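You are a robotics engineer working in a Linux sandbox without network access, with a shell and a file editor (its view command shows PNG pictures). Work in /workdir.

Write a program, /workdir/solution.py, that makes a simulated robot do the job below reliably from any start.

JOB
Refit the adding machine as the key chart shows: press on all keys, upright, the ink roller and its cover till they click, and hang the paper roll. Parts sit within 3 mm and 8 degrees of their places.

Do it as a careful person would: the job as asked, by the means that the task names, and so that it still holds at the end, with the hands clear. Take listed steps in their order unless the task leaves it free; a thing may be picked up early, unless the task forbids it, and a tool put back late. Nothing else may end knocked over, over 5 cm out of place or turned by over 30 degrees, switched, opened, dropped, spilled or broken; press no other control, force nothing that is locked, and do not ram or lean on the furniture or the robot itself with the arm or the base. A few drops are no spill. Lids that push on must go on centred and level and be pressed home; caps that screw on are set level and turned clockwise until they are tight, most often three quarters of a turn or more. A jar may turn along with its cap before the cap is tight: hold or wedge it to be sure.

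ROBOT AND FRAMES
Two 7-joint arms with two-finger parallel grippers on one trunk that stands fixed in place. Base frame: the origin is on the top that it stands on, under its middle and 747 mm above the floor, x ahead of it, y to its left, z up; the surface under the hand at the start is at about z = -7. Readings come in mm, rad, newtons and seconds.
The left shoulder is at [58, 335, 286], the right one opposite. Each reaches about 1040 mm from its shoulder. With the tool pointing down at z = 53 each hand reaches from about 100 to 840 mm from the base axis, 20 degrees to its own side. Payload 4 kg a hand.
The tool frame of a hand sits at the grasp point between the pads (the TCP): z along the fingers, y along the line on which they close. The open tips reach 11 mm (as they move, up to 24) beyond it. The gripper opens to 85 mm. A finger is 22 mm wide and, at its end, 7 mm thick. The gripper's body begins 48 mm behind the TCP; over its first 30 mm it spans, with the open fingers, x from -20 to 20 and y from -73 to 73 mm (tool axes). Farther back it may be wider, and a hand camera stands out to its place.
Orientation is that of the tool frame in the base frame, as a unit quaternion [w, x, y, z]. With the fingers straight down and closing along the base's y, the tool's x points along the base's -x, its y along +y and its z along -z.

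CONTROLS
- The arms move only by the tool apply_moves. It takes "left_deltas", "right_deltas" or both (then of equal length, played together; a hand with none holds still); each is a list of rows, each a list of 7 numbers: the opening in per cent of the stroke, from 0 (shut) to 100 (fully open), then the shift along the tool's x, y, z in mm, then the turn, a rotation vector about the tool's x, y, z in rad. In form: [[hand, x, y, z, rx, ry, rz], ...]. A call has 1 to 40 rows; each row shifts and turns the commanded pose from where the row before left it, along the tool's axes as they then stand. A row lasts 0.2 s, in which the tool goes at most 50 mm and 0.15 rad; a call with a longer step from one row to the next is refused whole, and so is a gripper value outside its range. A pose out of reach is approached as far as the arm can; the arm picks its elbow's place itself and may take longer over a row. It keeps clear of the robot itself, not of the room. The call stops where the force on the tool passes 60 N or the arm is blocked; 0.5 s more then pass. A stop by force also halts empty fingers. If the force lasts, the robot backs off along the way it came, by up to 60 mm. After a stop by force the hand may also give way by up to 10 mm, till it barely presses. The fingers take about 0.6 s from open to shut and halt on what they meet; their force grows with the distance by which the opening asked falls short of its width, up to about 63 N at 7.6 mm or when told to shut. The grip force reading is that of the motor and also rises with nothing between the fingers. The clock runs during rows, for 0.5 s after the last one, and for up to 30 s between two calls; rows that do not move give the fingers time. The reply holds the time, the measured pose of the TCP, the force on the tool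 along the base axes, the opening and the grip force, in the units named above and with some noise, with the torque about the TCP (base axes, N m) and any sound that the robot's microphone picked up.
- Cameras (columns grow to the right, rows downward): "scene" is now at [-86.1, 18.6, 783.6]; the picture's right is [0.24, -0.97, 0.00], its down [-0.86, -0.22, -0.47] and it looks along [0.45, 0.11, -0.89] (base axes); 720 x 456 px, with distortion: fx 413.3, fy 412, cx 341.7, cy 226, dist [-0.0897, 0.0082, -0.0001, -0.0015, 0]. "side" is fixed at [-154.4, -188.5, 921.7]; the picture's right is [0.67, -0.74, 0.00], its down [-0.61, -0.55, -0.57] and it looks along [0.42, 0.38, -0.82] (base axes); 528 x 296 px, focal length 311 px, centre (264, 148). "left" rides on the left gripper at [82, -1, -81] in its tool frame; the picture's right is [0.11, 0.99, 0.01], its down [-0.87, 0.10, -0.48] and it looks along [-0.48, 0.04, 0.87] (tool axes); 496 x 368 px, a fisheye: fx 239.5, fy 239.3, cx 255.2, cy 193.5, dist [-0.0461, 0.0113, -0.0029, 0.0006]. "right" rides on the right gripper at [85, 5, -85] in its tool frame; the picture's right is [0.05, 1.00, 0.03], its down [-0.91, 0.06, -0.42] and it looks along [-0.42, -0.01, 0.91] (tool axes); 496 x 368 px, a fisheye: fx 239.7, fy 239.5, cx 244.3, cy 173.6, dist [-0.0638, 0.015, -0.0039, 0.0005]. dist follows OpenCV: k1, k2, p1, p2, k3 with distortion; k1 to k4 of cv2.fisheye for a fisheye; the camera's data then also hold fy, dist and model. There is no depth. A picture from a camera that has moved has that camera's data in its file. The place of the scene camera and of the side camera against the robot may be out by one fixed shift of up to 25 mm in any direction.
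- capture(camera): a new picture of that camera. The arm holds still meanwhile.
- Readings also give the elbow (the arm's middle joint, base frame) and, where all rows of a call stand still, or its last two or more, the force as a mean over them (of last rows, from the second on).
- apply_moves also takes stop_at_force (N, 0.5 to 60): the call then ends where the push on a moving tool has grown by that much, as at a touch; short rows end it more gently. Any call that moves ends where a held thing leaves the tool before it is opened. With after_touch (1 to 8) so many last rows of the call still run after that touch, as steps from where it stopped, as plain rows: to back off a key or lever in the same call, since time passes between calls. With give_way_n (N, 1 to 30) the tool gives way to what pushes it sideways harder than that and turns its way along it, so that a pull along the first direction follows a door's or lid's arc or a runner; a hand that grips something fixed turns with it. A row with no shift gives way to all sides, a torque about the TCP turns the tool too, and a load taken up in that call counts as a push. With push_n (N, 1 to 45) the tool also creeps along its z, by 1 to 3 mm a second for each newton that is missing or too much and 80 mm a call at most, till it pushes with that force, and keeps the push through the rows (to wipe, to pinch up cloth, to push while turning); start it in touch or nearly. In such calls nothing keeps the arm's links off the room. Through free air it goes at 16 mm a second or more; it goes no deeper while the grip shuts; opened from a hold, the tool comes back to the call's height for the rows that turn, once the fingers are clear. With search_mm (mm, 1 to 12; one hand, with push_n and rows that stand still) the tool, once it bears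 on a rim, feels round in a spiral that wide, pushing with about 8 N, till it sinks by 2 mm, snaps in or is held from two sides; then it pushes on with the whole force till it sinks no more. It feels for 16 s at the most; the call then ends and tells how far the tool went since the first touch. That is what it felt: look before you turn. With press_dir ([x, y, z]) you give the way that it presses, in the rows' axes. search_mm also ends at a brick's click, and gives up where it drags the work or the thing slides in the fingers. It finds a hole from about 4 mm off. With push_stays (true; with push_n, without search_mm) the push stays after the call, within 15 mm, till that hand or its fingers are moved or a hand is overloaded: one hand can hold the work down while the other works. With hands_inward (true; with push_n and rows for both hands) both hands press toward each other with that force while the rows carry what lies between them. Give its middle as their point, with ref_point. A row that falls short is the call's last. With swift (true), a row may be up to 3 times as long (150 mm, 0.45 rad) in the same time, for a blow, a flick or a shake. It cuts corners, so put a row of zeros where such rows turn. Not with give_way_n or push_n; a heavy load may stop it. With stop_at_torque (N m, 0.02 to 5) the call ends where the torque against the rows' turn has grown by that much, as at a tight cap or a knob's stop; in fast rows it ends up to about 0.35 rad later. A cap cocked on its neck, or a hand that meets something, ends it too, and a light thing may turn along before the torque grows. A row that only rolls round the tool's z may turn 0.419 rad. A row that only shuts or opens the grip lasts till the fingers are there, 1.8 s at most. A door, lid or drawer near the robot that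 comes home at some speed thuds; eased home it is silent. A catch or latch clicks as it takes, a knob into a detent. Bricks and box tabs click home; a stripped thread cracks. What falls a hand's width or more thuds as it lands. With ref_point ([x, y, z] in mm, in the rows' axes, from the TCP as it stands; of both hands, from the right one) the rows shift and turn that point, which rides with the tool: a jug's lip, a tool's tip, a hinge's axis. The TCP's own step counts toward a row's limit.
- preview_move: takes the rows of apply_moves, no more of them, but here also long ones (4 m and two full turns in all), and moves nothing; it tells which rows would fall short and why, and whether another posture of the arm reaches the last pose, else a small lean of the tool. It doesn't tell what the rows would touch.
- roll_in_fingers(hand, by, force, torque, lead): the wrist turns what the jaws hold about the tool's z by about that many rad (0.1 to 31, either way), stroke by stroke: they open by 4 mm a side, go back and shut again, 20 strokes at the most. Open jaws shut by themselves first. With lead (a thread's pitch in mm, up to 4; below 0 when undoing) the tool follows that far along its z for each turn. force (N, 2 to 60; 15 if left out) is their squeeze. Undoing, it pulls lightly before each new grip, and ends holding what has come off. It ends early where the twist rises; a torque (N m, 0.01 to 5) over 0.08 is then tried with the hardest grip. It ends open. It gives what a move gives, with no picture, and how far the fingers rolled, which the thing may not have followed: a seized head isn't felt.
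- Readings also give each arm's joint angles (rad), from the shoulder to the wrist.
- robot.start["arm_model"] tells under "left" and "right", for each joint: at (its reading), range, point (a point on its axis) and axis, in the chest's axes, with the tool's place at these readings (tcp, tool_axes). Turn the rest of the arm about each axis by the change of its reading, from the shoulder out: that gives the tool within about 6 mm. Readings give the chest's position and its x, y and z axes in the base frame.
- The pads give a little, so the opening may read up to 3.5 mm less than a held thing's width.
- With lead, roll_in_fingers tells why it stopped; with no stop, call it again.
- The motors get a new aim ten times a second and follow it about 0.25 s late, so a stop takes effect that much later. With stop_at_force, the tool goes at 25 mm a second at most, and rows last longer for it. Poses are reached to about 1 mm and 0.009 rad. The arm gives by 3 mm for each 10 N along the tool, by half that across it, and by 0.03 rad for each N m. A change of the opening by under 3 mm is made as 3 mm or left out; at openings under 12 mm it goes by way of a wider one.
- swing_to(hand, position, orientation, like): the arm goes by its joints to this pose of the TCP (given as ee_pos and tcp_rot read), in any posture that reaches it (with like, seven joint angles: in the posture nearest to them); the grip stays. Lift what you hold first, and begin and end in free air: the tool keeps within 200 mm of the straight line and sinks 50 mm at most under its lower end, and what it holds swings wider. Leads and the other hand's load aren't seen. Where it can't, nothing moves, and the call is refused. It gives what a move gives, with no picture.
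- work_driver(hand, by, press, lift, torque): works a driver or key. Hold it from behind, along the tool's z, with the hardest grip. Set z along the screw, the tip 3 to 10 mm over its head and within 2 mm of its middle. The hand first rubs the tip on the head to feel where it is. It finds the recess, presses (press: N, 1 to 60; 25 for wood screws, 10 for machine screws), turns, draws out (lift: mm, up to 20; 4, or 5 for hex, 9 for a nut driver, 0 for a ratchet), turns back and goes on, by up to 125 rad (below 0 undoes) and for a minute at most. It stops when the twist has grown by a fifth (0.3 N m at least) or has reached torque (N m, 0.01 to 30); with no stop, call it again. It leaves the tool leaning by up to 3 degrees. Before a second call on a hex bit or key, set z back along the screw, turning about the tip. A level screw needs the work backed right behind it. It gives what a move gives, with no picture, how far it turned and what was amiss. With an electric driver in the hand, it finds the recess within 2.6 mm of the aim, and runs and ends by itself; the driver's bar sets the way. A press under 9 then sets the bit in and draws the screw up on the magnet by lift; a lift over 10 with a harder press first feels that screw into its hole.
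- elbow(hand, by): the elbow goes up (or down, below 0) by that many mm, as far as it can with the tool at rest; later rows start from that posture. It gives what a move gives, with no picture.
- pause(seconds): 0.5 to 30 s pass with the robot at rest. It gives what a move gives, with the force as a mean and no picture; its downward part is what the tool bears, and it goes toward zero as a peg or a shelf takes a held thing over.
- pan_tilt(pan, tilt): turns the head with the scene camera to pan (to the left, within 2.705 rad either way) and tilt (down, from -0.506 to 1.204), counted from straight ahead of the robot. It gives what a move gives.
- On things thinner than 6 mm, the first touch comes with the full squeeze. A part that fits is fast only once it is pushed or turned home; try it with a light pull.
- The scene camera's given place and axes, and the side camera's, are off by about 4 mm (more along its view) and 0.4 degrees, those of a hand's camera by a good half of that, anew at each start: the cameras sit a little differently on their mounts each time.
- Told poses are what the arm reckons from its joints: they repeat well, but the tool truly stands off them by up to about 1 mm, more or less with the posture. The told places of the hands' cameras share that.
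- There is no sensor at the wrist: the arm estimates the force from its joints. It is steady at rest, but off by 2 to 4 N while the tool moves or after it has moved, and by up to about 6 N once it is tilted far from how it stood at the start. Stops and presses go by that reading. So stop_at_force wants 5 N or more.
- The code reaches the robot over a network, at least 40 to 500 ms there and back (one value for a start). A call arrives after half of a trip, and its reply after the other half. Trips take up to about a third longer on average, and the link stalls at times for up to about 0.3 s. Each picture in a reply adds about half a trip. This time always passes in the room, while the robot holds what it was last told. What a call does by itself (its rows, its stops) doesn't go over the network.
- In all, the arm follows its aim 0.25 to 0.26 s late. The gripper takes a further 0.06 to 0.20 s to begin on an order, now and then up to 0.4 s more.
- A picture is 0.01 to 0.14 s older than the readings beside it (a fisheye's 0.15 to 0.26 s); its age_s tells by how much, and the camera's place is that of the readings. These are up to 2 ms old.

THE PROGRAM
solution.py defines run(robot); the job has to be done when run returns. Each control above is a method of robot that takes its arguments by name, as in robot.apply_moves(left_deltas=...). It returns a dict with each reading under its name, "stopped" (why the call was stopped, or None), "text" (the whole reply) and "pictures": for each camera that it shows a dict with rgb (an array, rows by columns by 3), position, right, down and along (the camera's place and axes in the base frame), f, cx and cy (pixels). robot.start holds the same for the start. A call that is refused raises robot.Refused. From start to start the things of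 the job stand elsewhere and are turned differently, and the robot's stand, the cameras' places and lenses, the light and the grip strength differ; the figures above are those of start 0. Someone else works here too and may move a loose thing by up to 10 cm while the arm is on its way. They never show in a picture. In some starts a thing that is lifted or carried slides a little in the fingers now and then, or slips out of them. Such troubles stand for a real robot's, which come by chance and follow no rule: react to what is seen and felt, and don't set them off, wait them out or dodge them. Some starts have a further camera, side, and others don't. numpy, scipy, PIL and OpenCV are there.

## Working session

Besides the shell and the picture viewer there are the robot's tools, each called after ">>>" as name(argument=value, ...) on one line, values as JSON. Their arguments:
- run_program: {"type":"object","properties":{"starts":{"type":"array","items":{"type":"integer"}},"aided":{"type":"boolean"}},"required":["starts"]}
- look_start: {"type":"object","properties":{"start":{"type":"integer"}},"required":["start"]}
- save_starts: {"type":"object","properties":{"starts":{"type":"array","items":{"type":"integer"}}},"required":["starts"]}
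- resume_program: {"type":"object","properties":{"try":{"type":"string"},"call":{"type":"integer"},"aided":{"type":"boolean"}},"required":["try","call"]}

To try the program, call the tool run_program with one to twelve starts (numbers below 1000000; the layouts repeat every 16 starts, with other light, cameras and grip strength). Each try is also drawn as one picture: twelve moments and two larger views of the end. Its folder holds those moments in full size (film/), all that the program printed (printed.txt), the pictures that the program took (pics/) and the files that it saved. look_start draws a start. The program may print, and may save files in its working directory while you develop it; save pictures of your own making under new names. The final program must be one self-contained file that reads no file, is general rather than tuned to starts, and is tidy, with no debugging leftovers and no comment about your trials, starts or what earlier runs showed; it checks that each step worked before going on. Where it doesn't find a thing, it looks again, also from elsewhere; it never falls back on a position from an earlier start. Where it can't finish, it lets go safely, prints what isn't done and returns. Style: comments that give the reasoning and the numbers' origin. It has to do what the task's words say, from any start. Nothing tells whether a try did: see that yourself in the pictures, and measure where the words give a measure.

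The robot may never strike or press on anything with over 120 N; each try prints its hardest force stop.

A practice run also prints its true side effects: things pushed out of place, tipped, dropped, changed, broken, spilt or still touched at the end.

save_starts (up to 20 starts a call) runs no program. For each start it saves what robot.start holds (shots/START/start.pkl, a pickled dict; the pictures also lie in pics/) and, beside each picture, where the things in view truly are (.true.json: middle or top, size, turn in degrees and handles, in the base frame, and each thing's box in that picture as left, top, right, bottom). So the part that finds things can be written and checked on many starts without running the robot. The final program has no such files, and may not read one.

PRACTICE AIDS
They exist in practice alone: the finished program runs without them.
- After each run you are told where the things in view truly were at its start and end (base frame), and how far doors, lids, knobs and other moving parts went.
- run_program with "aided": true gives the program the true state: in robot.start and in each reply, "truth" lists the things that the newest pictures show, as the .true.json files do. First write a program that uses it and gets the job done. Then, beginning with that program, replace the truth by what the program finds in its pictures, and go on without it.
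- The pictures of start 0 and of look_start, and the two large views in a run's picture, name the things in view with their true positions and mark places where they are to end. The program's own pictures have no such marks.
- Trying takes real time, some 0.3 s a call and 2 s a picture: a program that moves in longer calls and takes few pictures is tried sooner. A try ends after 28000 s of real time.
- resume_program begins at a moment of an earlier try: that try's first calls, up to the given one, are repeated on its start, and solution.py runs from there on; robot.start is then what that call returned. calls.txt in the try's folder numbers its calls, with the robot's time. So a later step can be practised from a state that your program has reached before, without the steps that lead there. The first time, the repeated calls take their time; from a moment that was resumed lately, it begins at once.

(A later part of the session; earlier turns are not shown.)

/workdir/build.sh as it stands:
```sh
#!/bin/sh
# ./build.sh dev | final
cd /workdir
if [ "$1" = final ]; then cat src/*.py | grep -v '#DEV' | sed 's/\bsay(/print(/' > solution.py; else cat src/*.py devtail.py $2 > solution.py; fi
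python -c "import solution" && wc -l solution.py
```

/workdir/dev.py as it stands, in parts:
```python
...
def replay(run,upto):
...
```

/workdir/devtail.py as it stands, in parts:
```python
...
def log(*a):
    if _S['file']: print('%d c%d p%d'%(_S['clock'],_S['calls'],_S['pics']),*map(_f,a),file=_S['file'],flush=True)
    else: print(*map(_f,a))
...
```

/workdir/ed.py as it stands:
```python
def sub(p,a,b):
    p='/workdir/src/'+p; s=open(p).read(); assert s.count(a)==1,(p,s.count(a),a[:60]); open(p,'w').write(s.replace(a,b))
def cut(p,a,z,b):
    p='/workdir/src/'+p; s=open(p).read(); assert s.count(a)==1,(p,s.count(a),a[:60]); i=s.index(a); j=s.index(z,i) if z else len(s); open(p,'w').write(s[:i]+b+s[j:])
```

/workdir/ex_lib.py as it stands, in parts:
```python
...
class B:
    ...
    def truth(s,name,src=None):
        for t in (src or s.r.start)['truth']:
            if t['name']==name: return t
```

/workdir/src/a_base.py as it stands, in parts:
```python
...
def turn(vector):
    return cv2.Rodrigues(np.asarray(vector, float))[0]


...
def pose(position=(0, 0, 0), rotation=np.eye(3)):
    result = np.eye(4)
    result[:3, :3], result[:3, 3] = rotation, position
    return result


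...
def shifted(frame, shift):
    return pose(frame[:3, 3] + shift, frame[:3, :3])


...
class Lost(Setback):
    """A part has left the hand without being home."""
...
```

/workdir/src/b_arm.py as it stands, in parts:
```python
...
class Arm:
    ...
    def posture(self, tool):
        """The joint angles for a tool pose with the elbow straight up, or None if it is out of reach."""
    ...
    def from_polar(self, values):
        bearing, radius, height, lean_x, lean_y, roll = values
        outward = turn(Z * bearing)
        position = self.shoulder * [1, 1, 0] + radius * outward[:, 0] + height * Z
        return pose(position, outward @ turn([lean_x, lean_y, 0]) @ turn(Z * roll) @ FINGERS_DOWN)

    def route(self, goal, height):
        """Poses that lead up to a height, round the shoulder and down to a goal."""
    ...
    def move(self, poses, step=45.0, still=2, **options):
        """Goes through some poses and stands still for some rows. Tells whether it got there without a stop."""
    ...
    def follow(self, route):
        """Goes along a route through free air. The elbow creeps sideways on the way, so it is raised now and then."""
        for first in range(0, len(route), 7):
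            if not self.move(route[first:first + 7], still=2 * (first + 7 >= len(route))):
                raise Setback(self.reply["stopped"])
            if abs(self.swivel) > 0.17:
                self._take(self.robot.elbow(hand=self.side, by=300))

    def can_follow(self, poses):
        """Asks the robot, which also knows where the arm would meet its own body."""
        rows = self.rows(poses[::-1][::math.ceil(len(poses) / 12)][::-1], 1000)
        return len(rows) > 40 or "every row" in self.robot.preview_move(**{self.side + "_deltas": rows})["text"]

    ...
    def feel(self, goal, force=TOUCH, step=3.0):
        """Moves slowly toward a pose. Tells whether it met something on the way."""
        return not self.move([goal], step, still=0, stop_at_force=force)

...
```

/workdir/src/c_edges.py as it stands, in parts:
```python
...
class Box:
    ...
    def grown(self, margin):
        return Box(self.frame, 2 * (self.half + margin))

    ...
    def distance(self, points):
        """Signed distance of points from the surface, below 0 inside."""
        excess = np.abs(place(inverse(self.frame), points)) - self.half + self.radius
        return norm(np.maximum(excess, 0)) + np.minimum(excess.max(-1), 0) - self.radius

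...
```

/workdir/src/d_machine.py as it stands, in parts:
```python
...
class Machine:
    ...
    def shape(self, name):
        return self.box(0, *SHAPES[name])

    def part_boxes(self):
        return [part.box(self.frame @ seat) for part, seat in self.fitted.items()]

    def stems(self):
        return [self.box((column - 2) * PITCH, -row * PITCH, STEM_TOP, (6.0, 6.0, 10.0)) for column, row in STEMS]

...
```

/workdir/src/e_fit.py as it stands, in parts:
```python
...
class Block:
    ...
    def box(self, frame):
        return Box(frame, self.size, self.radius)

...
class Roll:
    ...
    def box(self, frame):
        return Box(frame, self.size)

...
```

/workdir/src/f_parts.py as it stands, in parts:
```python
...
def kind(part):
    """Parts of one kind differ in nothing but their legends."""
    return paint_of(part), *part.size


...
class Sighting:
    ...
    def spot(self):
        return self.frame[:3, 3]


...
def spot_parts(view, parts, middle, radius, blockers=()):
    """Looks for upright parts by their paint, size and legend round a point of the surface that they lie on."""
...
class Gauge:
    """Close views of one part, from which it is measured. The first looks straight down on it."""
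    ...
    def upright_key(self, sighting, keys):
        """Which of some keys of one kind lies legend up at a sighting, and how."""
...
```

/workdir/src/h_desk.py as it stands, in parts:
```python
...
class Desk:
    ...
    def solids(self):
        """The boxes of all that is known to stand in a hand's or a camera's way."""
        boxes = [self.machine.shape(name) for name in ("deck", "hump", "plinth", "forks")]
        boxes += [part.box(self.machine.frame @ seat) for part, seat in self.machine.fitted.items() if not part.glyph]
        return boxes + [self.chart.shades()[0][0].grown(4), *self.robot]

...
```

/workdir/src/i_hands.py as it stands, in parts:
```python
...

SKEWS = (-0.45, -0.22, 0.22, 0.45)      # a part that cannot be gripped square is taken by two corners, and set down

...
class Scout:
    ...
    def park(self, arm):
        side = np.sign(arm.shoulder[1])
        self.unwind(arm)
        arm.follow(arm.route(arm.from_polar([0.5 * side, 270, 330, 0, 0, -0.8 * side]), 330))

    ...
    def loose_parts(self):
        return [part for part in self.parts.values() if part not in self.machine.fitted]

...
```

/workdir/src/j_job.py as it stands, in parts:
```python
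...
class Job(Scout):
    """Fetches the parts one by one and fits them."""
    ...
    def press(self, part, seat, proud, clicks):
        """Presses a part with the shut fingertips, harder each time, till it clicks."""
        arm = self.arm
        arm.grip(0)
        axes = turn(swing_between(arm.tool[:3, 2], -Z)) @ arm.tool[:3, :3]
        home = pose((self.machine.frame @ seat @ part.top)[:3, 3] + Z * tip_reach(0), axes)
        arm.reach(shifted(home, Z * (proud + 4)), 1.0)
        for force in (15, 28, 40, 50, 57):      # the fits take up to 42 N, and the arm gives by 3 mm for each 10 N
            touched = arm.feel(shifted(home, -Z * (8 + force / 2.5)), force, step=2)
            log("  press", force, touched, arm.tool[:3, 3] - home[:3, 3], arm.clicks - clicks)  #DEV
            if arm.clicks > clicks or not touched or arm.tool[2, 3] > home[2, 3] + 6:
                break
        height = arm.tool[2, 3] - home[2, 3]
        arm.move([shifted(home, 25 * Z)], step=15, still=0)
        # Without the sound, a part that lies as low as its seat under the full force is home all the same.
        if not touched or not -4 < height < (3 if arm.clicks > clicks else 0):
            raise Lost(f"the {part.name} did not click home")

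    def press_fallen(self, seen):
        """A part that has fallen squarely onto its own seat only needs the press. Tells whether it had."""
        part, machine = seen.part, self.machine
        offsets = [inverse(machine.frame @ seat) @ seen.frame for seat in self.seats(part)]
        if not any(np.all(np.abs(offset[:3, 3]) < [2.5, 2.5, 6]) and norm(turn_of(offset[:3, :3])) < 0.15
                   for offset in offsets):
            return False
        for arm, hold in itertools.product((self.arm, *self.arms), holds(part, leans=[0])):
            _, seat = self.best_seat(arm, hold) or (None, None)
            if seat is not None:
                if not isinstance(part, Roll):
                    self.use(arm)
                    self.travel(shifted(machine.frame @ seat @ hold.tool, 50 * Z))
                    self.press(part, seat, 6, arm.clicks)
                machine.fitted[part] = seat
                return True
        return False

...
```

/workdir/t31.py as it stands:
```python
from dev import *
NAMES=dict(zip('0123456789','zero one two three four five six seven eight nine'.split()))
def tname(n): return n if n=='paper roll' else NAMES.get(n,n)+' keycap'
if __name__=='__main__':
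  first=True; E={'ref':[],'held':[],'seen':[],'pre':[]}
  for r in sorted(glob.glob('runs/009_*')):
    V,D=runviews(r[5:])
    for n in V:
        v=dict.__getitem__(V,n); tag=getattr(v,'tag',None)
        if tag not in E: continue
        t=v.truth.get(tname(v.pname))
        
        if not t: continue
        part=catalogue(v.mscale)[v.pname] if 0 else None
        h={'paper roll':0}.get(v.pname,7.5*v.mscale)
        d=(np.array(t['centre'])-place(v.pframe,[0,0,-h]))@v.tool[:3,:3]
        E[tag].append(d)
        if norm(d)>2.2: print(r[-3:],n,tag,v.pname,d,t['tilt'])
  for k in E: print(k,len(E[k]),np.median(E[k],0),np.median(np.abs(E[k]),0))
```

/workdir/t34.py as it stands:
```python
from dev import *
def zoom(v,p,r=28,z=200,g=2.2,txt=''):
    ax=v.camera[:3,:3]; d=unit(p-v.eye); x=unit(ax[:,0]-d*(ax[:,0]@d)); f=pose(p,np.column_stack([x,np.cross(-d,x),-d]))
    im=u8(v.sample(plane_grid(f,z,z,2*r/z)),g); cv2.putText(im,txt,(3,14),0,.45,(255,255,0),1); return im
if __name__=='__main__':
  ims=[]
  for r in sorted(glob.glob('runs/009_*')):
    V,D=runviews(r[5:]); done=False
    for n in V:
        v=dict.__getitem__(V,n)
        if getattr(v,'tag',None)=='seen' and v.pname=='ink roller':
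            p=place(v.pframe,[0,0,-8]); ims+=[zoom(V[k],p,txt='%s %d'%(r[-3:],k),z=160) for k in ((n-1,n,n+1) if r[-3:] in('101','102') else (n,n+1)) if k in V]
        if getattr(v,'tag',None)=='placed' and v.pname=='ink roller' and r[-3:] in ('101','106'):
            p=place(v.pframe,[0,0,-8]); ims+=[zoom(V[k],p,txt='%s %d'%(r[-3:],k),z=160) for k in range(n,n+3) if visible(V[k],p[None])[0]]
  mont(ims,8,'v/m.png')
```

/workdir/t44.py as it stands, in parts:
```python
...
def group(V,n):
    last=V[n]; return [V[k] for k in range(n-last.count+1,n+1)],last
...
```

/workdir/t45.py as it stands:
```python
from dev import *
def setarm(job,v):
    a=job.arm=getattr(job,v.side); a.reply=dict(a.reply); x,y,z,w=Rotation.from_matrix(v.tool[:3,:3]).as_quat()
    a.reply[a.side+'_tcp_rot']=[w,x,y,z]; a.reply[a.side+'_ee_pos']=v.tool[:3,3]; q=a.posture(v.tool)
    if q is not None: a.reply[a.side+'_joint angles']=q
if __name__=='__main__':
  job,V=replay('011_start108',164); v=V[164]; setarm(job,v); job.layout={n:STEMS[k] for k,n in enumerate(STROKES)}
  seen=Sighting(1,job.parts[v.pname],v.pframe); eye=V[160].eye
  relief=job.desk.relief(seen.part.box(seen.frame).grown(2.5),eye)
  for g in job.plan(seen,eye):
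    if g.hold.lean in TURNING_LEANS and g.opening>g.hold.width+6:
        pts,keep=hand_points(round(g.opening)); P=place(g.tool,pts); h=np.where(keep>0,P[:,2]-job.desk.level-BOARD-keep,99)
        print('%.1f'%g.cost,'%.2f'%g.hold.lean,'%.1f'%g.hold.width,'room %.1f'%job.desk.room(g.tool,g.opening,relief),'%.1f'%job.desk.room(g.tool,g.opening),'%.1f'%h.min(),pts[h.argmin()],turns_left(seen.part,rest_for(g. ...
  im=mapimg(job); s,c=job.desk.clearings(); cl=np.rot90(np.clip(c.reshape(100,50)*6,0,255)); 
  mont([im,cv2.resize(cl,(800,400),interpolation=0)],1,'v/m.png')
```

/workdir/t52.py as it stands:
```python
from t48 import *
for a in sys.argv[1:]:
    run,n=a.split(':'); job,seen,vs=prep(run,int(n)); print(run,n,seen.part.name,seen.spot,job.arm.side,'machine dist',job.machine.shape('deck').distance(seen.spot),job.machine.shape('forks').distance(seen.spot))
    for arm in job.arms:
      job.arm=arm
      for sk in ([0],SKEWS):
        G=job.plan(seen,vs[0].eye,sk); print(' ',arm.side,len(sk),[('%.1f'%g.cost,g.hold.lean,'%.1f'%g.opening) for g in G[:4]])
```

View /workdir/v/m.png

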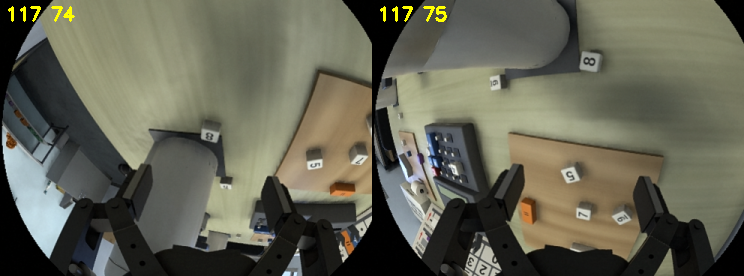

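```bash
cd /workdir && grep -h "grasp" runs/01[0-5]*/log.txt | awk -F'[][]' '{split($2,a," "); if (a[2]<135) print}' | cut -c1-130; cat > x_prev.py <<'EOF'


def run(robot):
    job = Job(robot); arm = job.left
    for a in job.arms: job.park(a)
    arm.follow(arm.route(arm.from_polar([0.93, 200, 150, 0, 0.6, 0]), 330))
    def ok(tool, opening):
        if arm.posture(tool) is None: return None
        arm.opening = opening
        try: return arm.can_follow(arm.route(tool @ pose(-50 * Z), 140) + [tool])
        except Exception as e: return None
    for opening in (85, 30):
        for roll, aside in ((0, 0), (0, 0.4), (0, -0.4), (2.8, 0), (1.57, 0)):
            for lean in (0.45, 0.6, 0.72, 0.85, 1.0):
                def tool(r):
                    t = arm.from_polar([0.93, r, 30, 0, lean, roll])
                    return pose(t[:3, 3], turn(Z * aside) @ t[:3, :3])
                lo, hi = 50, 178
                if not ok(tool(hi), opening): print(opening, roll, aside, lean, 'none'); continue
                while hi - lo > 1:
                    m = (lo + hi) // 2
                    if ok(tool(m), opening): hi = m
                    else: lo = m
                print(opening, roll, aside, lean, hi, ok(tool(lo), opening))
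EOF
./build.sh dev x_prev.py
```

```text
1074 c538 p104 grasp 17.01 19.30 28.30 lean -0.72 [-0.87 88.77 31.33  0.45  0.57 -0.67]
623 c344 p72 grasp 8.34 18.41 27.41 lean -0.60 [ -0.12 107.72  27.34   0.25   0.55  -0.43]
814 c450 p90 grasp 7.68 18.41 27.41 lean -0.45 [ -0.47 124.2   26.4   -0.23   0.39   0.53]
518 c265 p59 grasp 7.70 17.64 26.64 lean -0.45 [  1.25 123.09  26.17   0.15   0.42  -0.34]
1181 c639 p119 grasp 8.29 17.64 26.64 lean -0.60 [  0.62 107.31  25.34   0.33   0.5   -0.59]
1399 c754 p138 grasp 7.78 17.64 26.64 lean -0.45 [  0.82 128.88  26.34  -0.27   0.36   0.64]
1429 c802 p155 grasp 10.09 19.66 28.66 lean -0.72 [ 0.82 90.8  34.02 -0.42  0.5  -0.14]
1101 c546 p105 grasp 9.67 19.29 28.29 lean -0.72 [-0.86 88.81 30.04  0.45  0.57 -0.67]
1458 c735 p136 grasp 8.43 19.29 28.29 lean -0.60 [  0.77 127.55  32.1   -0.42   0.43   0.77]
433 c230 p53 grasp 7.68 18.47 27.47 lean -0.45 [ -0.47 124.53  27.21  -0.23   0.39   0.53]
1121 c630 p114 grasp 8.32 18.47 27.47 lean -0.60 [ -0.12 107.41  27.03   0.25   0.55  -0.43]
489 c232 p54 grasp 8.19 17.65 26.65 lean -0.60 [  0.76 105.22  25.34  -0.45   0.4    0.84]
1356 c709 p134 grasp 7.78 17.65 26.65 lean -0.45 [  0.82 128.69  24.69  -0.26   0.36   0.63]
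1196 c694 p133 grasp 7.85 19.65 28.65 lean -0.45 [  1.07 124.51  29.94  -0.12   0.43   0.28]
1326 c773 p148 grasp 10.89 19.65 28.65 lean -0.72 [ 0.83 90.98 34.12 -0.43  0.51 -0.14]
1107 c524 p112 grasp 8.95 19.31 34.79 lean -0.72 [ 0.89 90.13 31.32  0.45  0.56 -0.67]
1152 c548 p116 grasp 9.92 19.31 28.31 lean -0.72 [-0.88 88.92 30.32  0.44  0.57 -0.66]
1223 c585 p120 grasp 12.92 19.31 34.79 lean -0.72 [ 0.9  90.41 31.43  0.44  0.57 -0.66]
1944 c946 p193 grasp 8.42 19.31 28.31 lean -0.60 [  0.77 127.41  31.64  -0.42   0.43   0.76]
3548 c1753 p345 grasp 16.63 19.31 34.79 lean -0.60 [ 0.93 89.38 32.    0.36  0.48 -0.64]
3595 c1779 p349 grasp 20.65 19.31 34.79 lean -0.60 [ 0.95 89.2  31.7   0.34  0.5  -0.59]
3641 c1803 p353 grasp 20.63 19.31 34.79 lean -0.60 [ 0.96 89.11 31.74  0.32  0.51 -0.56]
3859 c1901 p382 grasp 17.11 19.31 34.79 lean -0.72 [ 0.97 90.78 31.24  0.34  0.63 -0.49]
3908 c1929 p386 grasp 17.42 19.31 34.79 lean -0.72 [ 0.99 90.38 30.71  0.32  0.64 -0.47]
3959 c1957 p390 grasp 20.48 19.31 34.79 lean -0.60 [ 1.01 88.36 31.14  0.26  0.54 -0.45]
4003 c1980 p394 grasp 8.48 19.31 34.79 lean -0.60 [ 1.05 86.9  31.11  0.17  0.58 -0.29]
4892 c2355 p487 grasp 20.46 19.31 32.06 lean -0.60 [ 1.05 85.75 32.59  0.22  0.56 -0.37]
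177 c89 p31 grasp 8.48 19.53 28.53 lean -0.60 [  0.54 102.36  25.45  -0.11   0.59   0.18]
462 c281 p62 grasp 7.84 19.53 28.53 lean -0.45 [ -0.43 120.96  27.13   0.17   0.42  -0.4 ]
189 c88 p31 grasp 8.68 18.89 34.23 lean -0.60 [  0.78 112.33  27.32  -0.35   0.49   0.63]
1302 c753 p150 grasp 8.50 18.89 27.89 lean -0.60 [ 0.39 89.72 25.71 -0.04  0.6   0.07]
617 c374 p86 grasp 8.35 18.02 27.02 lean -0.60 [ -0.02 108.92  26.99   0.15   0.58  -0.25]
1599 c970 p209 grasp 7.84 18.02 27.02 lean -0.45 [ -0.63 129.84  26.16   0.02   0.45  -0.05]
294 c156 p43 grasp 7.72 19.16 28.16 lean -0.45 [  0.54 116.98  28.11  -0.02   0.45   0.05]
389 c214 p52 grasp 7.88 19.16 28.16 lean -0.45 [ -0.04 130.66  27.27  -0.01   0.45   0.03]
519 c297 p66 grasp 8.94 19.16 28.16 lean -0.72 [  1.04 111.79  25.6    0.66   0.28  -1.17]
867 c523 p102 grasp 8.36 19.16 31.88 lean -0.60 [-0.34 94.16 27.38 -0.38  0.47  0.68]
1229 c628 p127 grasp 8.41 17.66 26.66 lean -0.60 [  0.63 107.63  24.24   0.34   0.49  -0.6 ]
1622 c821 p164 grasp 7.77 17.66 26.66 lean -0.45 [  0.83 128.63  25.05  -0.27   0.36   0.65]
921 c577 p95 grasp 7.78 18.17 27.17 lean -0.45 [ -0.29 134.13  26.68  -0.02   0.45   0.04]
335 c214 p44 grasp 8.42 17.63 26.63 lean -0.60 [ -0.59 126.04  25.37   0.41   0.44  -0.76]
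430 c282 p53 grasp 8.42 17.63 26.63 lean -0.60 [  0.62 131.05  26.3    0.5    0.33  -0.98]
925 c639 p103 grasp 8.25 17.63 26.63 lean -0.60 [ -0.06 100.87  25.9   -0.37   0.48   0.66]
1289 c825 p133 grasp 7.84 19.63 28.63 lean -0.45 [  1.07 124.49  31.25  -0.12   0.43   0.28]
1527 c990 p160 grasp 9.52 19.63 28.63 lean -0.72 [ 0.82 91.63 36.07 -0.37  0.53 -0.14]
1186 c706 p118 grasp 8.63 19.44 32.22 lean -0.60 [-0.19 91.1  35.08 -0.29  0.53  0.5 ]
1532 c921 p150 grasp 7.79 19.44 28.44 lean -0.45 [  0.07 116.81  34.51  -0.06   0.45   0.12]
1071 c667 p112 grasp 8.69 19.37 28.37 lean -0.72 [-0.87 88.93 32.26  0.44  0.57 -0.67]
1474 c932 p150 grasp 8.42 19.37 28.37 lean -0.60 [  0.77 127.31  32.31  -0.42   0.43   0.77]
2140 c1398 p248 grasp 48.29 19.37 34.87 lean -0.60 [ 0.97 90.82 32.57  0.05  0.6  -0.09]
664 c415 p73 grasp 7.84 18.46 27.46 lean -0.45 [ -0.47 125.04  28.33  -0.23   0.39   0.53]
1038 c666 p110 grasp 8.36 18.46 27.46 lean -0.60 [ -0.13 107.68  27.63   0.24   0.55  -0.42]
216 c114 p30 grasp 8.49 19.57 28.57 lean -0.60 [  0.54 102.01  25.67  -0.1    0.59   0.17]
754 c431 p76 grasp 7.72 19.57 28.57 lean -0.45 [ -0.43 120.21  26.58   0.17   0.42  -0.39]
1177 c818 p130 grasp 8.47 20.06 29.06 lean -0.60 [  0.47 129.22  41.24  -0.38   0.46   0.69]
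1280 c890 p139 grasp 8.01 20.06 32.96 lean -0.45 [ -0.24 115.44  41.92  -0.12   0.43   0.26]
1388 c970 p152 grasp 8.08 20.06 29.06 lean -0.60 [  0.9  115.63  32.83   0.09   0.59  -0.16]
1172 c622 p105 grasp 10.93 18.86 23.86 lean -0.60 [  0.7  113.58  26.82   0.24   0.55  -0.42]
1399 c753 p124 grasp 8.85 18.86 34.18 lean -0.60 [ 0.35 89.79 26.58  0.2   0.57 -0.34]
744 c424 p72 grasp 8.31 17.94 26.94 lean -0.60 [ -0.02 108.22  27.03   0.14   0.58  -0.24]
518 c261 p50 grasp 9.22 19.22 28.22 lean -0.72 [  1.04 112.8   26.16   0.66   0.28  -1.17]
582 c294 p54 grasp 7.87 19.22 28.22 lean -0.45 [ -0.04 131.88  27.72  -0.02   0.45   0.04]
705 c362 p63 grasp 8.60 19.22 31.96 lean -0.60 [-0.35 95.5  26.21 -0.38  0.47  0.68]
764 c393 p68 grasp 9.58 19.22 28.22 lean -0.60 [ -1.39 110.74  26.93  -0.17   0.58   0.28]
823 c424 p72 grasp 7.74 19.22 28.22 lean -0.45 [  0.54 117.65  26.09  -0.02   0.45   0.04]
2416 solution.py
```

>>> run_program(starts=[117], aided=true)

```text
start 117: the program crashed; ended at 24 s after 13 calls; force stops 0; side effects: none; picture: runs/016_start117/film.png
truly, at the start (base frame, mm): adding machine middle [311.0, 122.0, 39.0], turned -89.0 degrees; paper roll middle [412.0, -205.0, 30.0], turned -90.0 degrees; seven keycap middle [287.0, 388.0, 13.0], turned 176.0 degrees; eight keycap middle [105.0, 398.0, 5.0], turned 167.0 degrees; nine keycap middle [284.0, 437.0, 13.0], turned -139.0 degrees; divide keycap middle [286.0, -227.0, 13.0], turned -83.0 degrees; clear keycap middle [418.0, 427.0, 13.0], turned -19.0 degrees; four keycap middle [204.0, 456.0, 13.0], turned 141.0 degrees; five keycap middle [229.0, 373.0, 13.0], turned -67.0 degrees; six keycap middle [117.0, 273.0, 5.0], turned 2.0 degrees; times keycap middle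 [332.0, 423.0, 13.0], turned 93.0 degrees; minus keycap middle [289.0, 336.0, 13.0], turned 8.0 degrees; one keycap middle [234.0, 425.0, 13.0], turned -126.0 degrees; two keycap middle [151.0, -251.0, 5.0], turned -2.0 degrees; three keycap middle [249.0, -263.0, 13.0], turned 83.0 degrees; plus keycap middle [214.0, -159.0, 13.0], turned 66.0 degrees
truly, at the end (base frame, mm): adding machine middle [311.0, 122.0, 39.0], turned -89.0 degrees; paper roll middle [412.0, -205.0, 30.0], turned -90.0 degrees; seven keycap middle [287.0, 388.0, 13.0], turned 176.0 degrees; eight keycap middle [105.0, 398.0, 5.0], turned 167.0 degrees; nine keycap middle [284.0, 437.0, 13.0], turned -139.0 degrees; divide keycap middle [286.0, -227.0, 13.0], turned -83.0 degrees; clear keycap middle [418.0, 427.0, 13.0], turned -19.0 degrees; four keycap middle [204.0, 456.0, 13.0], turned 141.0 degrees; five keycap middle [229.0, 373.0, 13.0], turned -67.0 degrees; six keycap middle [117.0, 273.0, 5.0], turned 2.0 degrees; times keycap middle [332.0, 423.0, 13.0], turned 93.0 degrees; minus keycap middle [289.0, 336.0, 13.0], turned 8.0 degrees; one keycap middle [234.0, 425.0, 13.0], turned -126.0 degrees; two keycap middle [151.0, -251.0, 5.0], turned -2.0 degrees; three keycap middle [249.0, -263.0, 13.0], turned 83.0 degrees; plus keycap middle [214.0, -159.0, 13.0], turned 66.0 degrees
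Traceback (most recent call last):
  File "solution.py", line 2398, in run
    arm.follow(arm.route(arm.from_polar([0.93, 200, 150, 0, 0.6, 0]), 330))
    ~~~~~~~~~~^^^^^^^^^^^^^^^^^^^^^^^^^^^^^^^^^^^^^^^^^^^^^^^^^^^^^^^^^^^^^
  File "solution.py", line 301, in follow
    raise Setback(self.reply["stopped"])
<run_path>.Setback: stopped in row 7 (left hand): the arm was blocked (forearm on something outside); the commanded pose is now the measured one
```

```bash
cd /workdir && sed -i 's/\[0\.93, 200, 150/[0.2, 200, 170/; s/\[0\.93, r, 30/[0.2, r, 30/' x_prev.py && ./build.sh dev x_prev.py
```

```text
2416 solution.py
```

>>> run_program(starts=[117], aided=true)

```text
start 117: the program ran to its end; ended at 96 s after 379 calls; force stops 0; side effects: none; picture: runs/017_start117/film.png
truly, at the start (base frame, mm): adding machine middle [311.0, 122.0, 39.0], turned -89.0 degrees; paper roll middle [412.0, -205.0, 30.0], turned -90.0 degrees; seven keycap middle [287.0, 388.0, 13.0], turned 176.0 degrees; eight keycap middle [105.0, 398.0, 5.0], turned 167.0 degrees; nine keycap middle [284.0, 437.0, 13.0], turned -139.0 degrees; divide keycap middle [286.0, -227.0, 13.0], turned -83.0 degrees; clear keycap middle [418.0, 427.0, 13.0], turned -19.0 degrees; four keycap middle [204.0, 456.0, 13.0], turned 141.0 degrees; five keycap middle [229.0, 373.0, 13.0], turned -67.0 degrees; six keycap middle [117.0, 273.0, 5.0], turned 2.0 degrees; times keycap middle [332.0, 423.0, 13.0], turned 93.0 degrees; minus keycap middle [289.0, 336.0, 13.0], turned 8.0 degrees; one keycap middle [234.0, 425.0, 13.0], turned -126.0 degrees; two keycap middle [151.0, -251.0, 5.0], turned -2.0 degrees; three keycap middle [249.0, -263.0, 13.0], turned 83.0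 degrees; plus keycap middle [214.0, -159.0, 13.0], turned 66.0 degrees
truly, at the end (base frame, mm): adding machine middle [311.0, 122.0, 39.0], turned -89.0 degrees; paper roll middle [412.0, -205.0, 30.0], turned -90.0 degrees; seven keycap middle [287.0, 388.0, 13.0], turned 176.0 degrees; eight keycap middle [105.0, 398.0, 5.0], turned 167.0 degrees; nine keycap middle [284.0, 437.0, 13.0], turned -139.0 degrees; divide keycap middle [286.0, -227.0, 13.0], turned -83.0 degrees; clear keycap middle [418.0, 427.0, 13.0], turned -19.0 degrees; four keycap middle [204.0, 456.0, 13.0], turned 141.0 degrees; five keycap middle [229.0, 373.0, 13.0], turned -67.0 degrees; six keycap middle [117.0, 273.0, 5.0], turned 2.0 degrees; times keycap middle [332.0, 423.0, 13.0], turned 93.0 degrees; minus keycap middle [289.0, 336.0, 13.0], turned 8.0 degrees; one keycap middle [234.0, 425.0, 13.0], turned -126.0 degrees; two keycap middle [151.0, -251.0, 5.0], turned -2.0 degrees; three keycap middle [249.0, -263.0, 13.0], turned 83.0 degrees; plus keycap middle [214.0, -159.0, 13.0], turned 66.0 degrees
85 0 0 0.45 114 None
85 0 0 0.6 75 None
85 0 0 0.72 53 False
85 0 0 0.85 54 False
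85 0 0 1.0 53 False
85 0 0.4 0.45 119 None
85 0 0.4 0.6 80 None
85 0 0.4 0.72 77 False
85 0 0.4 0.85 77 False
85 0 0.4 1.0 77 False
85 0 -0.4 0.45 119 None
85 0 -0.4 0.6 80 None
85 0 -0.4 0.72 73 False
85 0 -0.4 0.85 74 False
85 0 -0.4 1.0 73 False
85 2.8 0 0.45 114 None
85 2.8 0 0.6 80 False
85 2.8 0 0.72 68 False
85 2.8 0 0.85 67 False
85 2.8 0 1.0 64 False
85 1.57 0 0.45 114 None
85 1.57 0 0.6 107 False
85 1.57 0 0.72 103 False
85 1.57 0 0.85 99 False
85 1.57 0 1.0 94 False
30 0 0 0.45 114 None
30 0 0 0.6 75 None
30 0 0 0.72 53 False
30 0 0 0.85 54 False
30 0 0 1.0 53 False
30 0 0.4 0.45 119 None
30 0 0.4 0.6 80 None
30 0 0.4 0.72 77 False
30 0 0.4 0.85 77 False
30 0 0.4 1.0 77 False
30 0 -0.4 0.45 119 None
30 0 -0.4 0.6 80 None
30 0 -0.4 0.72 73 False
30 0 -0.4 0.85 74 False
30 0 -0.4 1.0 73 False
30 2.8 0 0.45 114 None
30 2.8 0 0.6 80 False
30 2.8 0 0.72 68 False
30 2.8 0 0.85 67 False
30 2.8 0 1.0 64 False
30 1.57 0 0.45 114 None
30 1.57 0 0.6 107 False
30 1.57 0 0.72 103 False
30 1.57 0 0.85 99 False
30 1.57 0 1.0 94 False
```

```bash
cd /workdir && python - <<'EOF'
from ed import *
sub('i_hands.py','SKEWS = (-0.45, -0.22, 0.22, 0.45)      # a part that cannot be gripped square is taken by two corners, and set down',
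 '# A part that cannot be gripped square is taken by two corners, and set down elsewhere.\nSKEWS = (-0.65, -0.45, -0.22, 0.22, 0.45, 0.65)')
cut('j_job.py','        for force in (15, 28, 40, 50, 57):','    def press_fallen','''        for force in (15, 28, 40, 51):      # the fits take up to 42 N, and a stop comes about 7 N late
            goal = shifted(home, -Z * (8 + force / 2.5))        # the arm gives by 3 mm for each 10 N
            stopped = arm.feel(goal, force, step=2)
            height = arm.tool[2, 3] - home[2, 3]
            log("  press", force, stopped, arm.tool[:3, 3] - home[:3, 3], arm.force, arm.clicks - clicks)  #DEV
            if not stopped:     # only after a stop does the arm ease off by itself
                arm.move([shifted(arm.tool, Z * (arm.tool[2, 3] - goal[2, 3]))], step=10)
            if arm.clicks > clicks or not -4 < height < 6:
                break
        arm.move([shifted(home, 25 * Z)], step=15, still=0)
        # Without the sound, a part that lies as low as its seat under the full force is home all the same.
        if not -4 < height < (3 if arm.clicks > clicks else 0):
            raise Lost(f"the {part.name} did not click home")

''')
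EOF
./build.sh dev; python t52.py 015_start117:75 015_start117:248 013_start101:158; grep -n "survey\|  new" runs/015_start114/log.txt | cut -c1-900; sed -n 214,232p runs/015_start114/log.txt | cut -c1-200
```

```text
2396 solution.py
015_start117 75 8 [104.89 397.04   6.21] left machine dist 207.38624954043996 394.07991789886404
  left 1 [('62.8', -0.72, '28.3'), ('898.7', -0.6, '28.3'), ('2420.2', -0.72, '28.3')]
  left 6 [('18.3', -0.6, '36.0'), ('18.3', -0.6, '34.7'), ('18.3', -0.6, '36.0'), ('62.3', -0.72, '36.0')]
  right 1 [('149.5', 0.45, '28.3'), ('150.1', -0.45, '28.3'), ('1074.4', -0.45, '28.3'), ('1074.9', 0.45, '28.3')]
  right 6 [('158.4', 0.72, '28.0'), ('159.0', -0.72, '28.0'), ('245.9', 0.6, '32.0'), ('246.5', -0.6, '32.0')]
015_start117 248 8 [104.98 397.13   5.64] left machine dist 207.90654226533414 394.2902416495049
  left 1 [('29.1', -0.72, '28.3'), ('892.5', -0.6, '28.3'), ('2403.4', -0.72, '28.3')]
  left 6 [('8.7', -0.6, '36.0'), ('8.7', -0.6, '36.0'), ('9.2', -0.72, '32.0'), ('9.3', -0.72, '34.7')]
  right 1 [('69.5', 0.6, '28.3'), ('70.2', -0.6, '28.3'), ('163.5', 0.45, '28.3'), ('164.1', -0.45, '28.3')]
  right 6 [('170.0', 0.72, '28.0'), ('170.7', -0.72, '28.0'), ('264.5', 0.6, '32.0'), ('265.1', -0.6, '32.0')]
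013_start101 158 8 [105.16 397.97   5.08] left machine dist 208.37241083662983 396.2429600703154
  left 1 [('46.9', -0.72, '28.4'), ('725.8', -0.6, '28.4'), ('2124.6', -0.72, '28.4')]
  left 6 [('8.7', -0.6, '34.9'), ('8.7', -0.6, '36.2'), ('8.7', -0.6, '36.2'), ('9.2', -0.72, '34.9')]
  right 1 [('65.9', 0.6, '28.4'), ('66.5', -0.6, '28.4'), ('160.0', 0.45, '28.4'), ('160.7', -0.45, '28.4')]
  right 6 [('163.9', 0.72, '28.2'), ('164.5', -0.72, '28.2'), ('260.8', 0.6, '32.2'), ('261.4', -0.6, '32.2')]
4:113 c67 p16 survey [('ink roller', 0.97, 223, -351, 5), ('plus', 0.97, 328, -207, 5), ('minus', 0.94, 173, -240, 5), ('cover', 0.94, 366, -313, 11), ('7', 0.92, 310, -343, 5), ('paper roll', 0.92, 432, -234, 20), ('5', 0.91, 204, -191, 5), ('9', 0.67, 170, -574, 5), ('6', 0.63, 268, -578, 5), ('paper roll', 0.47, 486, -511, 20)]
6:198 c113 p29 survey [('0', 0.98, 389, 444, 6), ('equals', 0.97, 373, 293, 6), ('clear', 0.97, 161, 268, 6), ('ink roller', 0.97, 223, -351, 5), ('divide', 0.97, 154, 407, 6), ('8', 0.97, 464, 240, 6), ('plus', 0.97, 328, -207, 5), ('9', 0.97, 317, 349, 6), ('point', 0.96, 449, 327, 6), ('2', 0.96, 281, 271, 6), ('4', 0.96, 331, 309, 6), ('times', 0.95, 194, 337, 6), ('1', 0.95, 152, 321, 6), ('minus', 0.94, 173, -240, 5), ('cover', 0.94, 366, -313, 11), ('6', 0.92, 209, 278, 6), ('7', 0.92, 310, -343, 5), ('paper roll', 0.92, 432, -234, 20), ('5', 0.91, 204, -191, 5), ('6', 0.78, 260, 470, 6), ('9', 0.67, 170, -574, 5), ('6', 0.63, 268, -578, 5), ('paper roll', 0.47, 486, -511, 20), ('point', 0.46, 517, 249, 7)]
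156:1068 c744 p117   new [('5', 0.95, 137, -132, 5)]
210:1327 c933 p145   new [('7', 0.91, 371, -106, 6), ('7', 0.49, 524, -160, 7)]
1347 c946 p148   gap 17.60 17.63 58.60 [ 0.1  -0.19 -0.26]
1353 c950 p149   hold 0.03 [ 0.75 -0.75  0.1 ] True
1353 c950 p149   track 0.71 [0.26 1.07 0.57] 0.03
1357 c953 p150   hold 0.00 [-0.75  0.75  0.  ] True
1357 c953 p150   track 0.67 [-0.17 -0.03 -0.81] 0.01
1364 c959 p150   landed 7 False [-0.16 -0.02  4.14] [-1.5 -1.2  1.6] 0 17.60
1372 c964 p150   press 15 True [-0.25 -0.23 -2.  ] 1
1373 c965 p150 SETBACK the right hand finds no place to look from [330.1 145.   87. ] 0.00 
1375 c966 p150 SETBACK the right hand finds no place to look from [330.1 145.1 134.6] 85.20 
1411 c992 p155   ways [(-0.36, '3', -0.6, -0.5, 0.6), (-0.45, '3', 0.7, -0.0, 0.7), (-0.48, '3', 0.7, -0.0, 0.7), (-0.48, '3', 0.7, -0.0, 0.7)]
1423 c996 p156   ways 6 [(-0.35, '3', -0.7, -0.4, 0.6), (-0.44, '3', 0.7, -0.0, 0.7), (-0.48, '3', -0.7, -0.4, 0.6), (-0.48, '3', 0.7, -0.0, 0.7)]
1423 c996 p156   confirmed 0.13 1.00
1423 c996 p156 seen 3 0.48 0.26 [ 530.64 -161.4    22.67] -77.04 tilt 48.00
1423 c996 p156 SETBACK the 3 did not show clearly [ 508.4 -151.5   85.4] 85.20 
1423 c996 p156 SETBACK the right hand finds no place to look from [ 508.4 -151.5   85.4] 85.20 
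1426 c997 p156 SETBACK the right hand finds no place to look from [ 497.3 -146.8  134.5] 85.20 
1440 c1003 p156    swing [-0.218, 0.073, 0.093, 1.808, -0.009, 1.265, 0.813] [0.047, -0.117, 0.483, 1.883, 0.059, 1.361, 0.723] None
1447 c1008 p158 seen 3 0.82 0.85 [257.76 467.74  11.38] 50.62 tilt 32.61
1447 c1008 p158 grasp 9.52 17.63 26.63 lean -0.72 [  0.61 254.16  30.88   0.27   0.54  -1.39]
```

```bash
cd /workdir && cat t51.py; grep -n "def replay" -A22 dev.py; cat t44.py | head -20; sed -n '/c867 p136/,/p150/p' runs/015_start119/log.txt | cut -c1-170 | head -20
```

```text
from dev import *
from t45 import setarm
for a in sys.argv[1:]:
    run,ns=a.split(':')
    for n in map(int,ns.split(',')):
        job,V=replay(run,n); v=V[n]; setarm(job,v)
        mid=v.eye+v.camera[:3,2]*(job.desk.level-v.eye[2])/v.camera[2,2]
        F=job.scan(v,v.tool[:3,3],190)
        print(run,n,v.tool[:3,3],[(s.part.name,round(float(s.score),2),*s.spot.round().astype(int).tolist()) for s in F])
44:def replay(run,upto):
45-    V,D=runviews(run); job=Job(FakeRobot()); last=V[max(n for n in V if n<=upto)]
46-    job.machine=Machine(last.mframe,last.mscale); job.parts=catalogue(last.mscale)
47-    job.machine.fitted={job.parts[k]:f for k,f in last.fitted.items()}
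48-    job.desk=Desk(job.machine,Chart(*D['chart']),job.arms)
49-    for n in V:
50-        if n>upto: break
51-        v=V[n]; a=getattr(job,v.side); a.mount=inverse(v.tool)@v.camera; a.tints=v.tints; job.arm=a
52-        if v.tints is not None and getattr(v,'tag','seen') in('seen','drop'): job.desk.note(v)
53-        if n<=29: job.desk.find_walls()
54-    return job,V
55-def mapimg(job):
56-    d=job.desk; im=np.array([[60,60,60],[220,60,60],[200,200,160]],np.uint8)[d.cells]
57-    for w in d.walls: im[w.distance(d.grid+100*Z)<0]//=2
58-    im[(d.relief()[1][1]<0)&(d.cells==1)]//=np.uint8([2,1,1])
59-    return np.ascontiguousarray(np.rot90(im))
# t44.py run:lastpic,lastpic ... draws 'seen' groups with the fitted box
from dev import *
from t41 import draw
from t34 import zoom
def group(V,n):
    last=V[n]; return [V[k] for k in range(n-last.count+1,n+1)],last
if __name__=='__main__':
  rows=[]
  for a in sys.argv[1:]:
    r,ns=a.split(':'); V,D=runviews(r)
    for n in ns.split(','):
        raw=n.endswith('r'); n=int(n.rstrip('r'))
        vs,last=group(V,n); part=catalogue(last.mscale)[last.pname]; R=part.size.max()*.5+10
        rows.append([zoom(v,last.pframe[:3,3],R,160,1.5,str(v.n)) if raw else draw(v,part,last.pframe,R,160,str(v.n)) for v in vs])
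  w=max(map(len,rows)); mont([im for r in rows for im in r+[np.zeros((160,160,3))]*(w-len(r))],w,'v/m.png')
1498 c867 p136   press 40 False [ 0.56  0.53 -0.93] 1
1499 c868 p136 SETBACK the 4 did not click home [276.9 211.9  65.1] 0.00 
1506 c873 p137   new [('9', 0.49, 277, 213, 39)]
1539 c895 p142   ways [(1.54, '4', -0.0, -0.0, 1.0), (0.02, '2', 0.0, 0.0, -1.0), (0.02, '2', 0.0, 0.0, -1.0), (-0.14, '9', -0.0, -0.0, 1.0)]
1539 c895 p142   confirmed 0.26 1.00
1539 c895 p142 seen 4 0.49 0.53 [276.9  213.34  48.9 ] -97.09 tilt 1.01
1539 c895 p142 SETBACK the 9 did not show clearly [293.7 170.8 102.7] 84.80 
1549 c898 p143   new [('9', 0.5, 326, 83, 39), ('9', 0.5, 278, 214, 39)]
1558 c903 p145 seen 9 0.94 0.95 [218.27 -30.53   6.92] -76.86 tilt 0.00
1558 c903 p145 grasp 0.86 19.57 28.57 lean 0 [  1.08 338.58  25.25   0.     0.    -0.86]
1567 c908 p146   there 0.69 0.00 [0. 0. 0.] True
1572 c911 p146   gap 19.60 19.57 24.50 [0.33 0.05 0.35]
1577 c914 p147   hold 0.07 [-0.75  0.    0.1 ] True
1577 c914 p147   track 0.68 [-0.31  0.79  0.29] 0.04
1582 c917 p148   hold 0.04 [-2.25  2.25  0.1 ] True
1582 c917 p148   track 0.63 [ 0.03 -0.11 -0.26] 0.03
1588 c921 p148   landed 9 False [-0.14  0.18  4.44] [-0.1  1.7 -0.3] 0 19.60
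1597 c926 p148   press 15 True [0.49 0.44 0.23] 0
1599 c927 p148   press 28 True [0.39 0.24 0.23] 0
1603 c928 p148   press 40 True [ 0.09  0.54 -0.87] 1
```

```bash
cd /workdir && cat > t56.py <<'EOF'
# t56.py run:n,n : spot_parts at heights on the machine + upright_key with top + each other view
from dev import *
from t45 import setarm
from t44 import group
from t31 import tname
for a in sys.argv[1:]:
    run,ns=a.split(':')
    for n in map(int,ns.split(',')):
        job,V=replay(run,n); vs,l=group(V,n); m=job.machine; spot=l.pframe[:3,3]
        p=job.parts[l.pname]; alike=[q for q in job.loose_parts() if kind(q)==kind(p)]
        print(run,n,l.pname,spot,l.pframe[2,2],l.truth.get(tname(l.pname),{}).get('centre'))
        pale=[part.box(m.frame@seat).grown(1.5) for part,seat in m.fitted.items()]+[m.shape("display").grown(1)]
        groups=[[b for b in bs if b.distance(spot)<45] for bs in (m.stems(),m.part_boxes(),[m.shape("display")])]
        for h in (33,40,48):
            F=spot_parts(vs[0],alike,np.array([*spot[:2],job.desk.level+h*m.scale]),25,pale)
            for s in F[:1]:
                out=[]
                for v in vs[1:5]:
                    g=Gauge([vs[0],v],job.desk.solids(),[x for x in groups if x]); f=g.upright_key(s,alike); out.append((f.part.name,round(float(f.score),2),*f.spot.round(1).tolist()))
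                print('  ',h,s.part.name,'%.2f'%s.score,out)
EOF
python t56.py 015_start119:142,190 014_start106:83,182,239
```

```text
015_start119 142 4 [276.9  213.34  40.31] 0.9998441590712647 [277.0, 213.0, 32.0]
   48 2 0.59 [('2', 0.0, 298.9, 211.7, 40.8), ('2', 0.61, 297.5, 212.0, 46.3), ('2', 0.4, 296.1, 212.9, 51.9), ('2', 0.0, 295.6, 211.2, 54.0)]
015_start119 190 4 [277.16 213.53  39.87] 0.9982708113459545 [277.0, 213.0, 32.0]
014_start106 83 3 [428.78 238.23  36.62] 0.9999976031628863 [429.0, 238.0, 33.0]
014_start106 182 3 [428.45 238.52  38.66] 0.9996824429151941 [429.0, 239.0, 33.0]
014_start106 239 3 [427.88 238.09  36.26] 0.9926177222058621 [429.0, 238.0, 33.0]
   33 3 0.78 [('3', 0.95, 428.2, 237.5, 32.3), ('3', 0.93, 428.2, 237.7, 33.4), ('3', 0.94, 428.5, 237.7, 33.7), ('3', 0.93, 428.8, 237.5, 32.9)]
```

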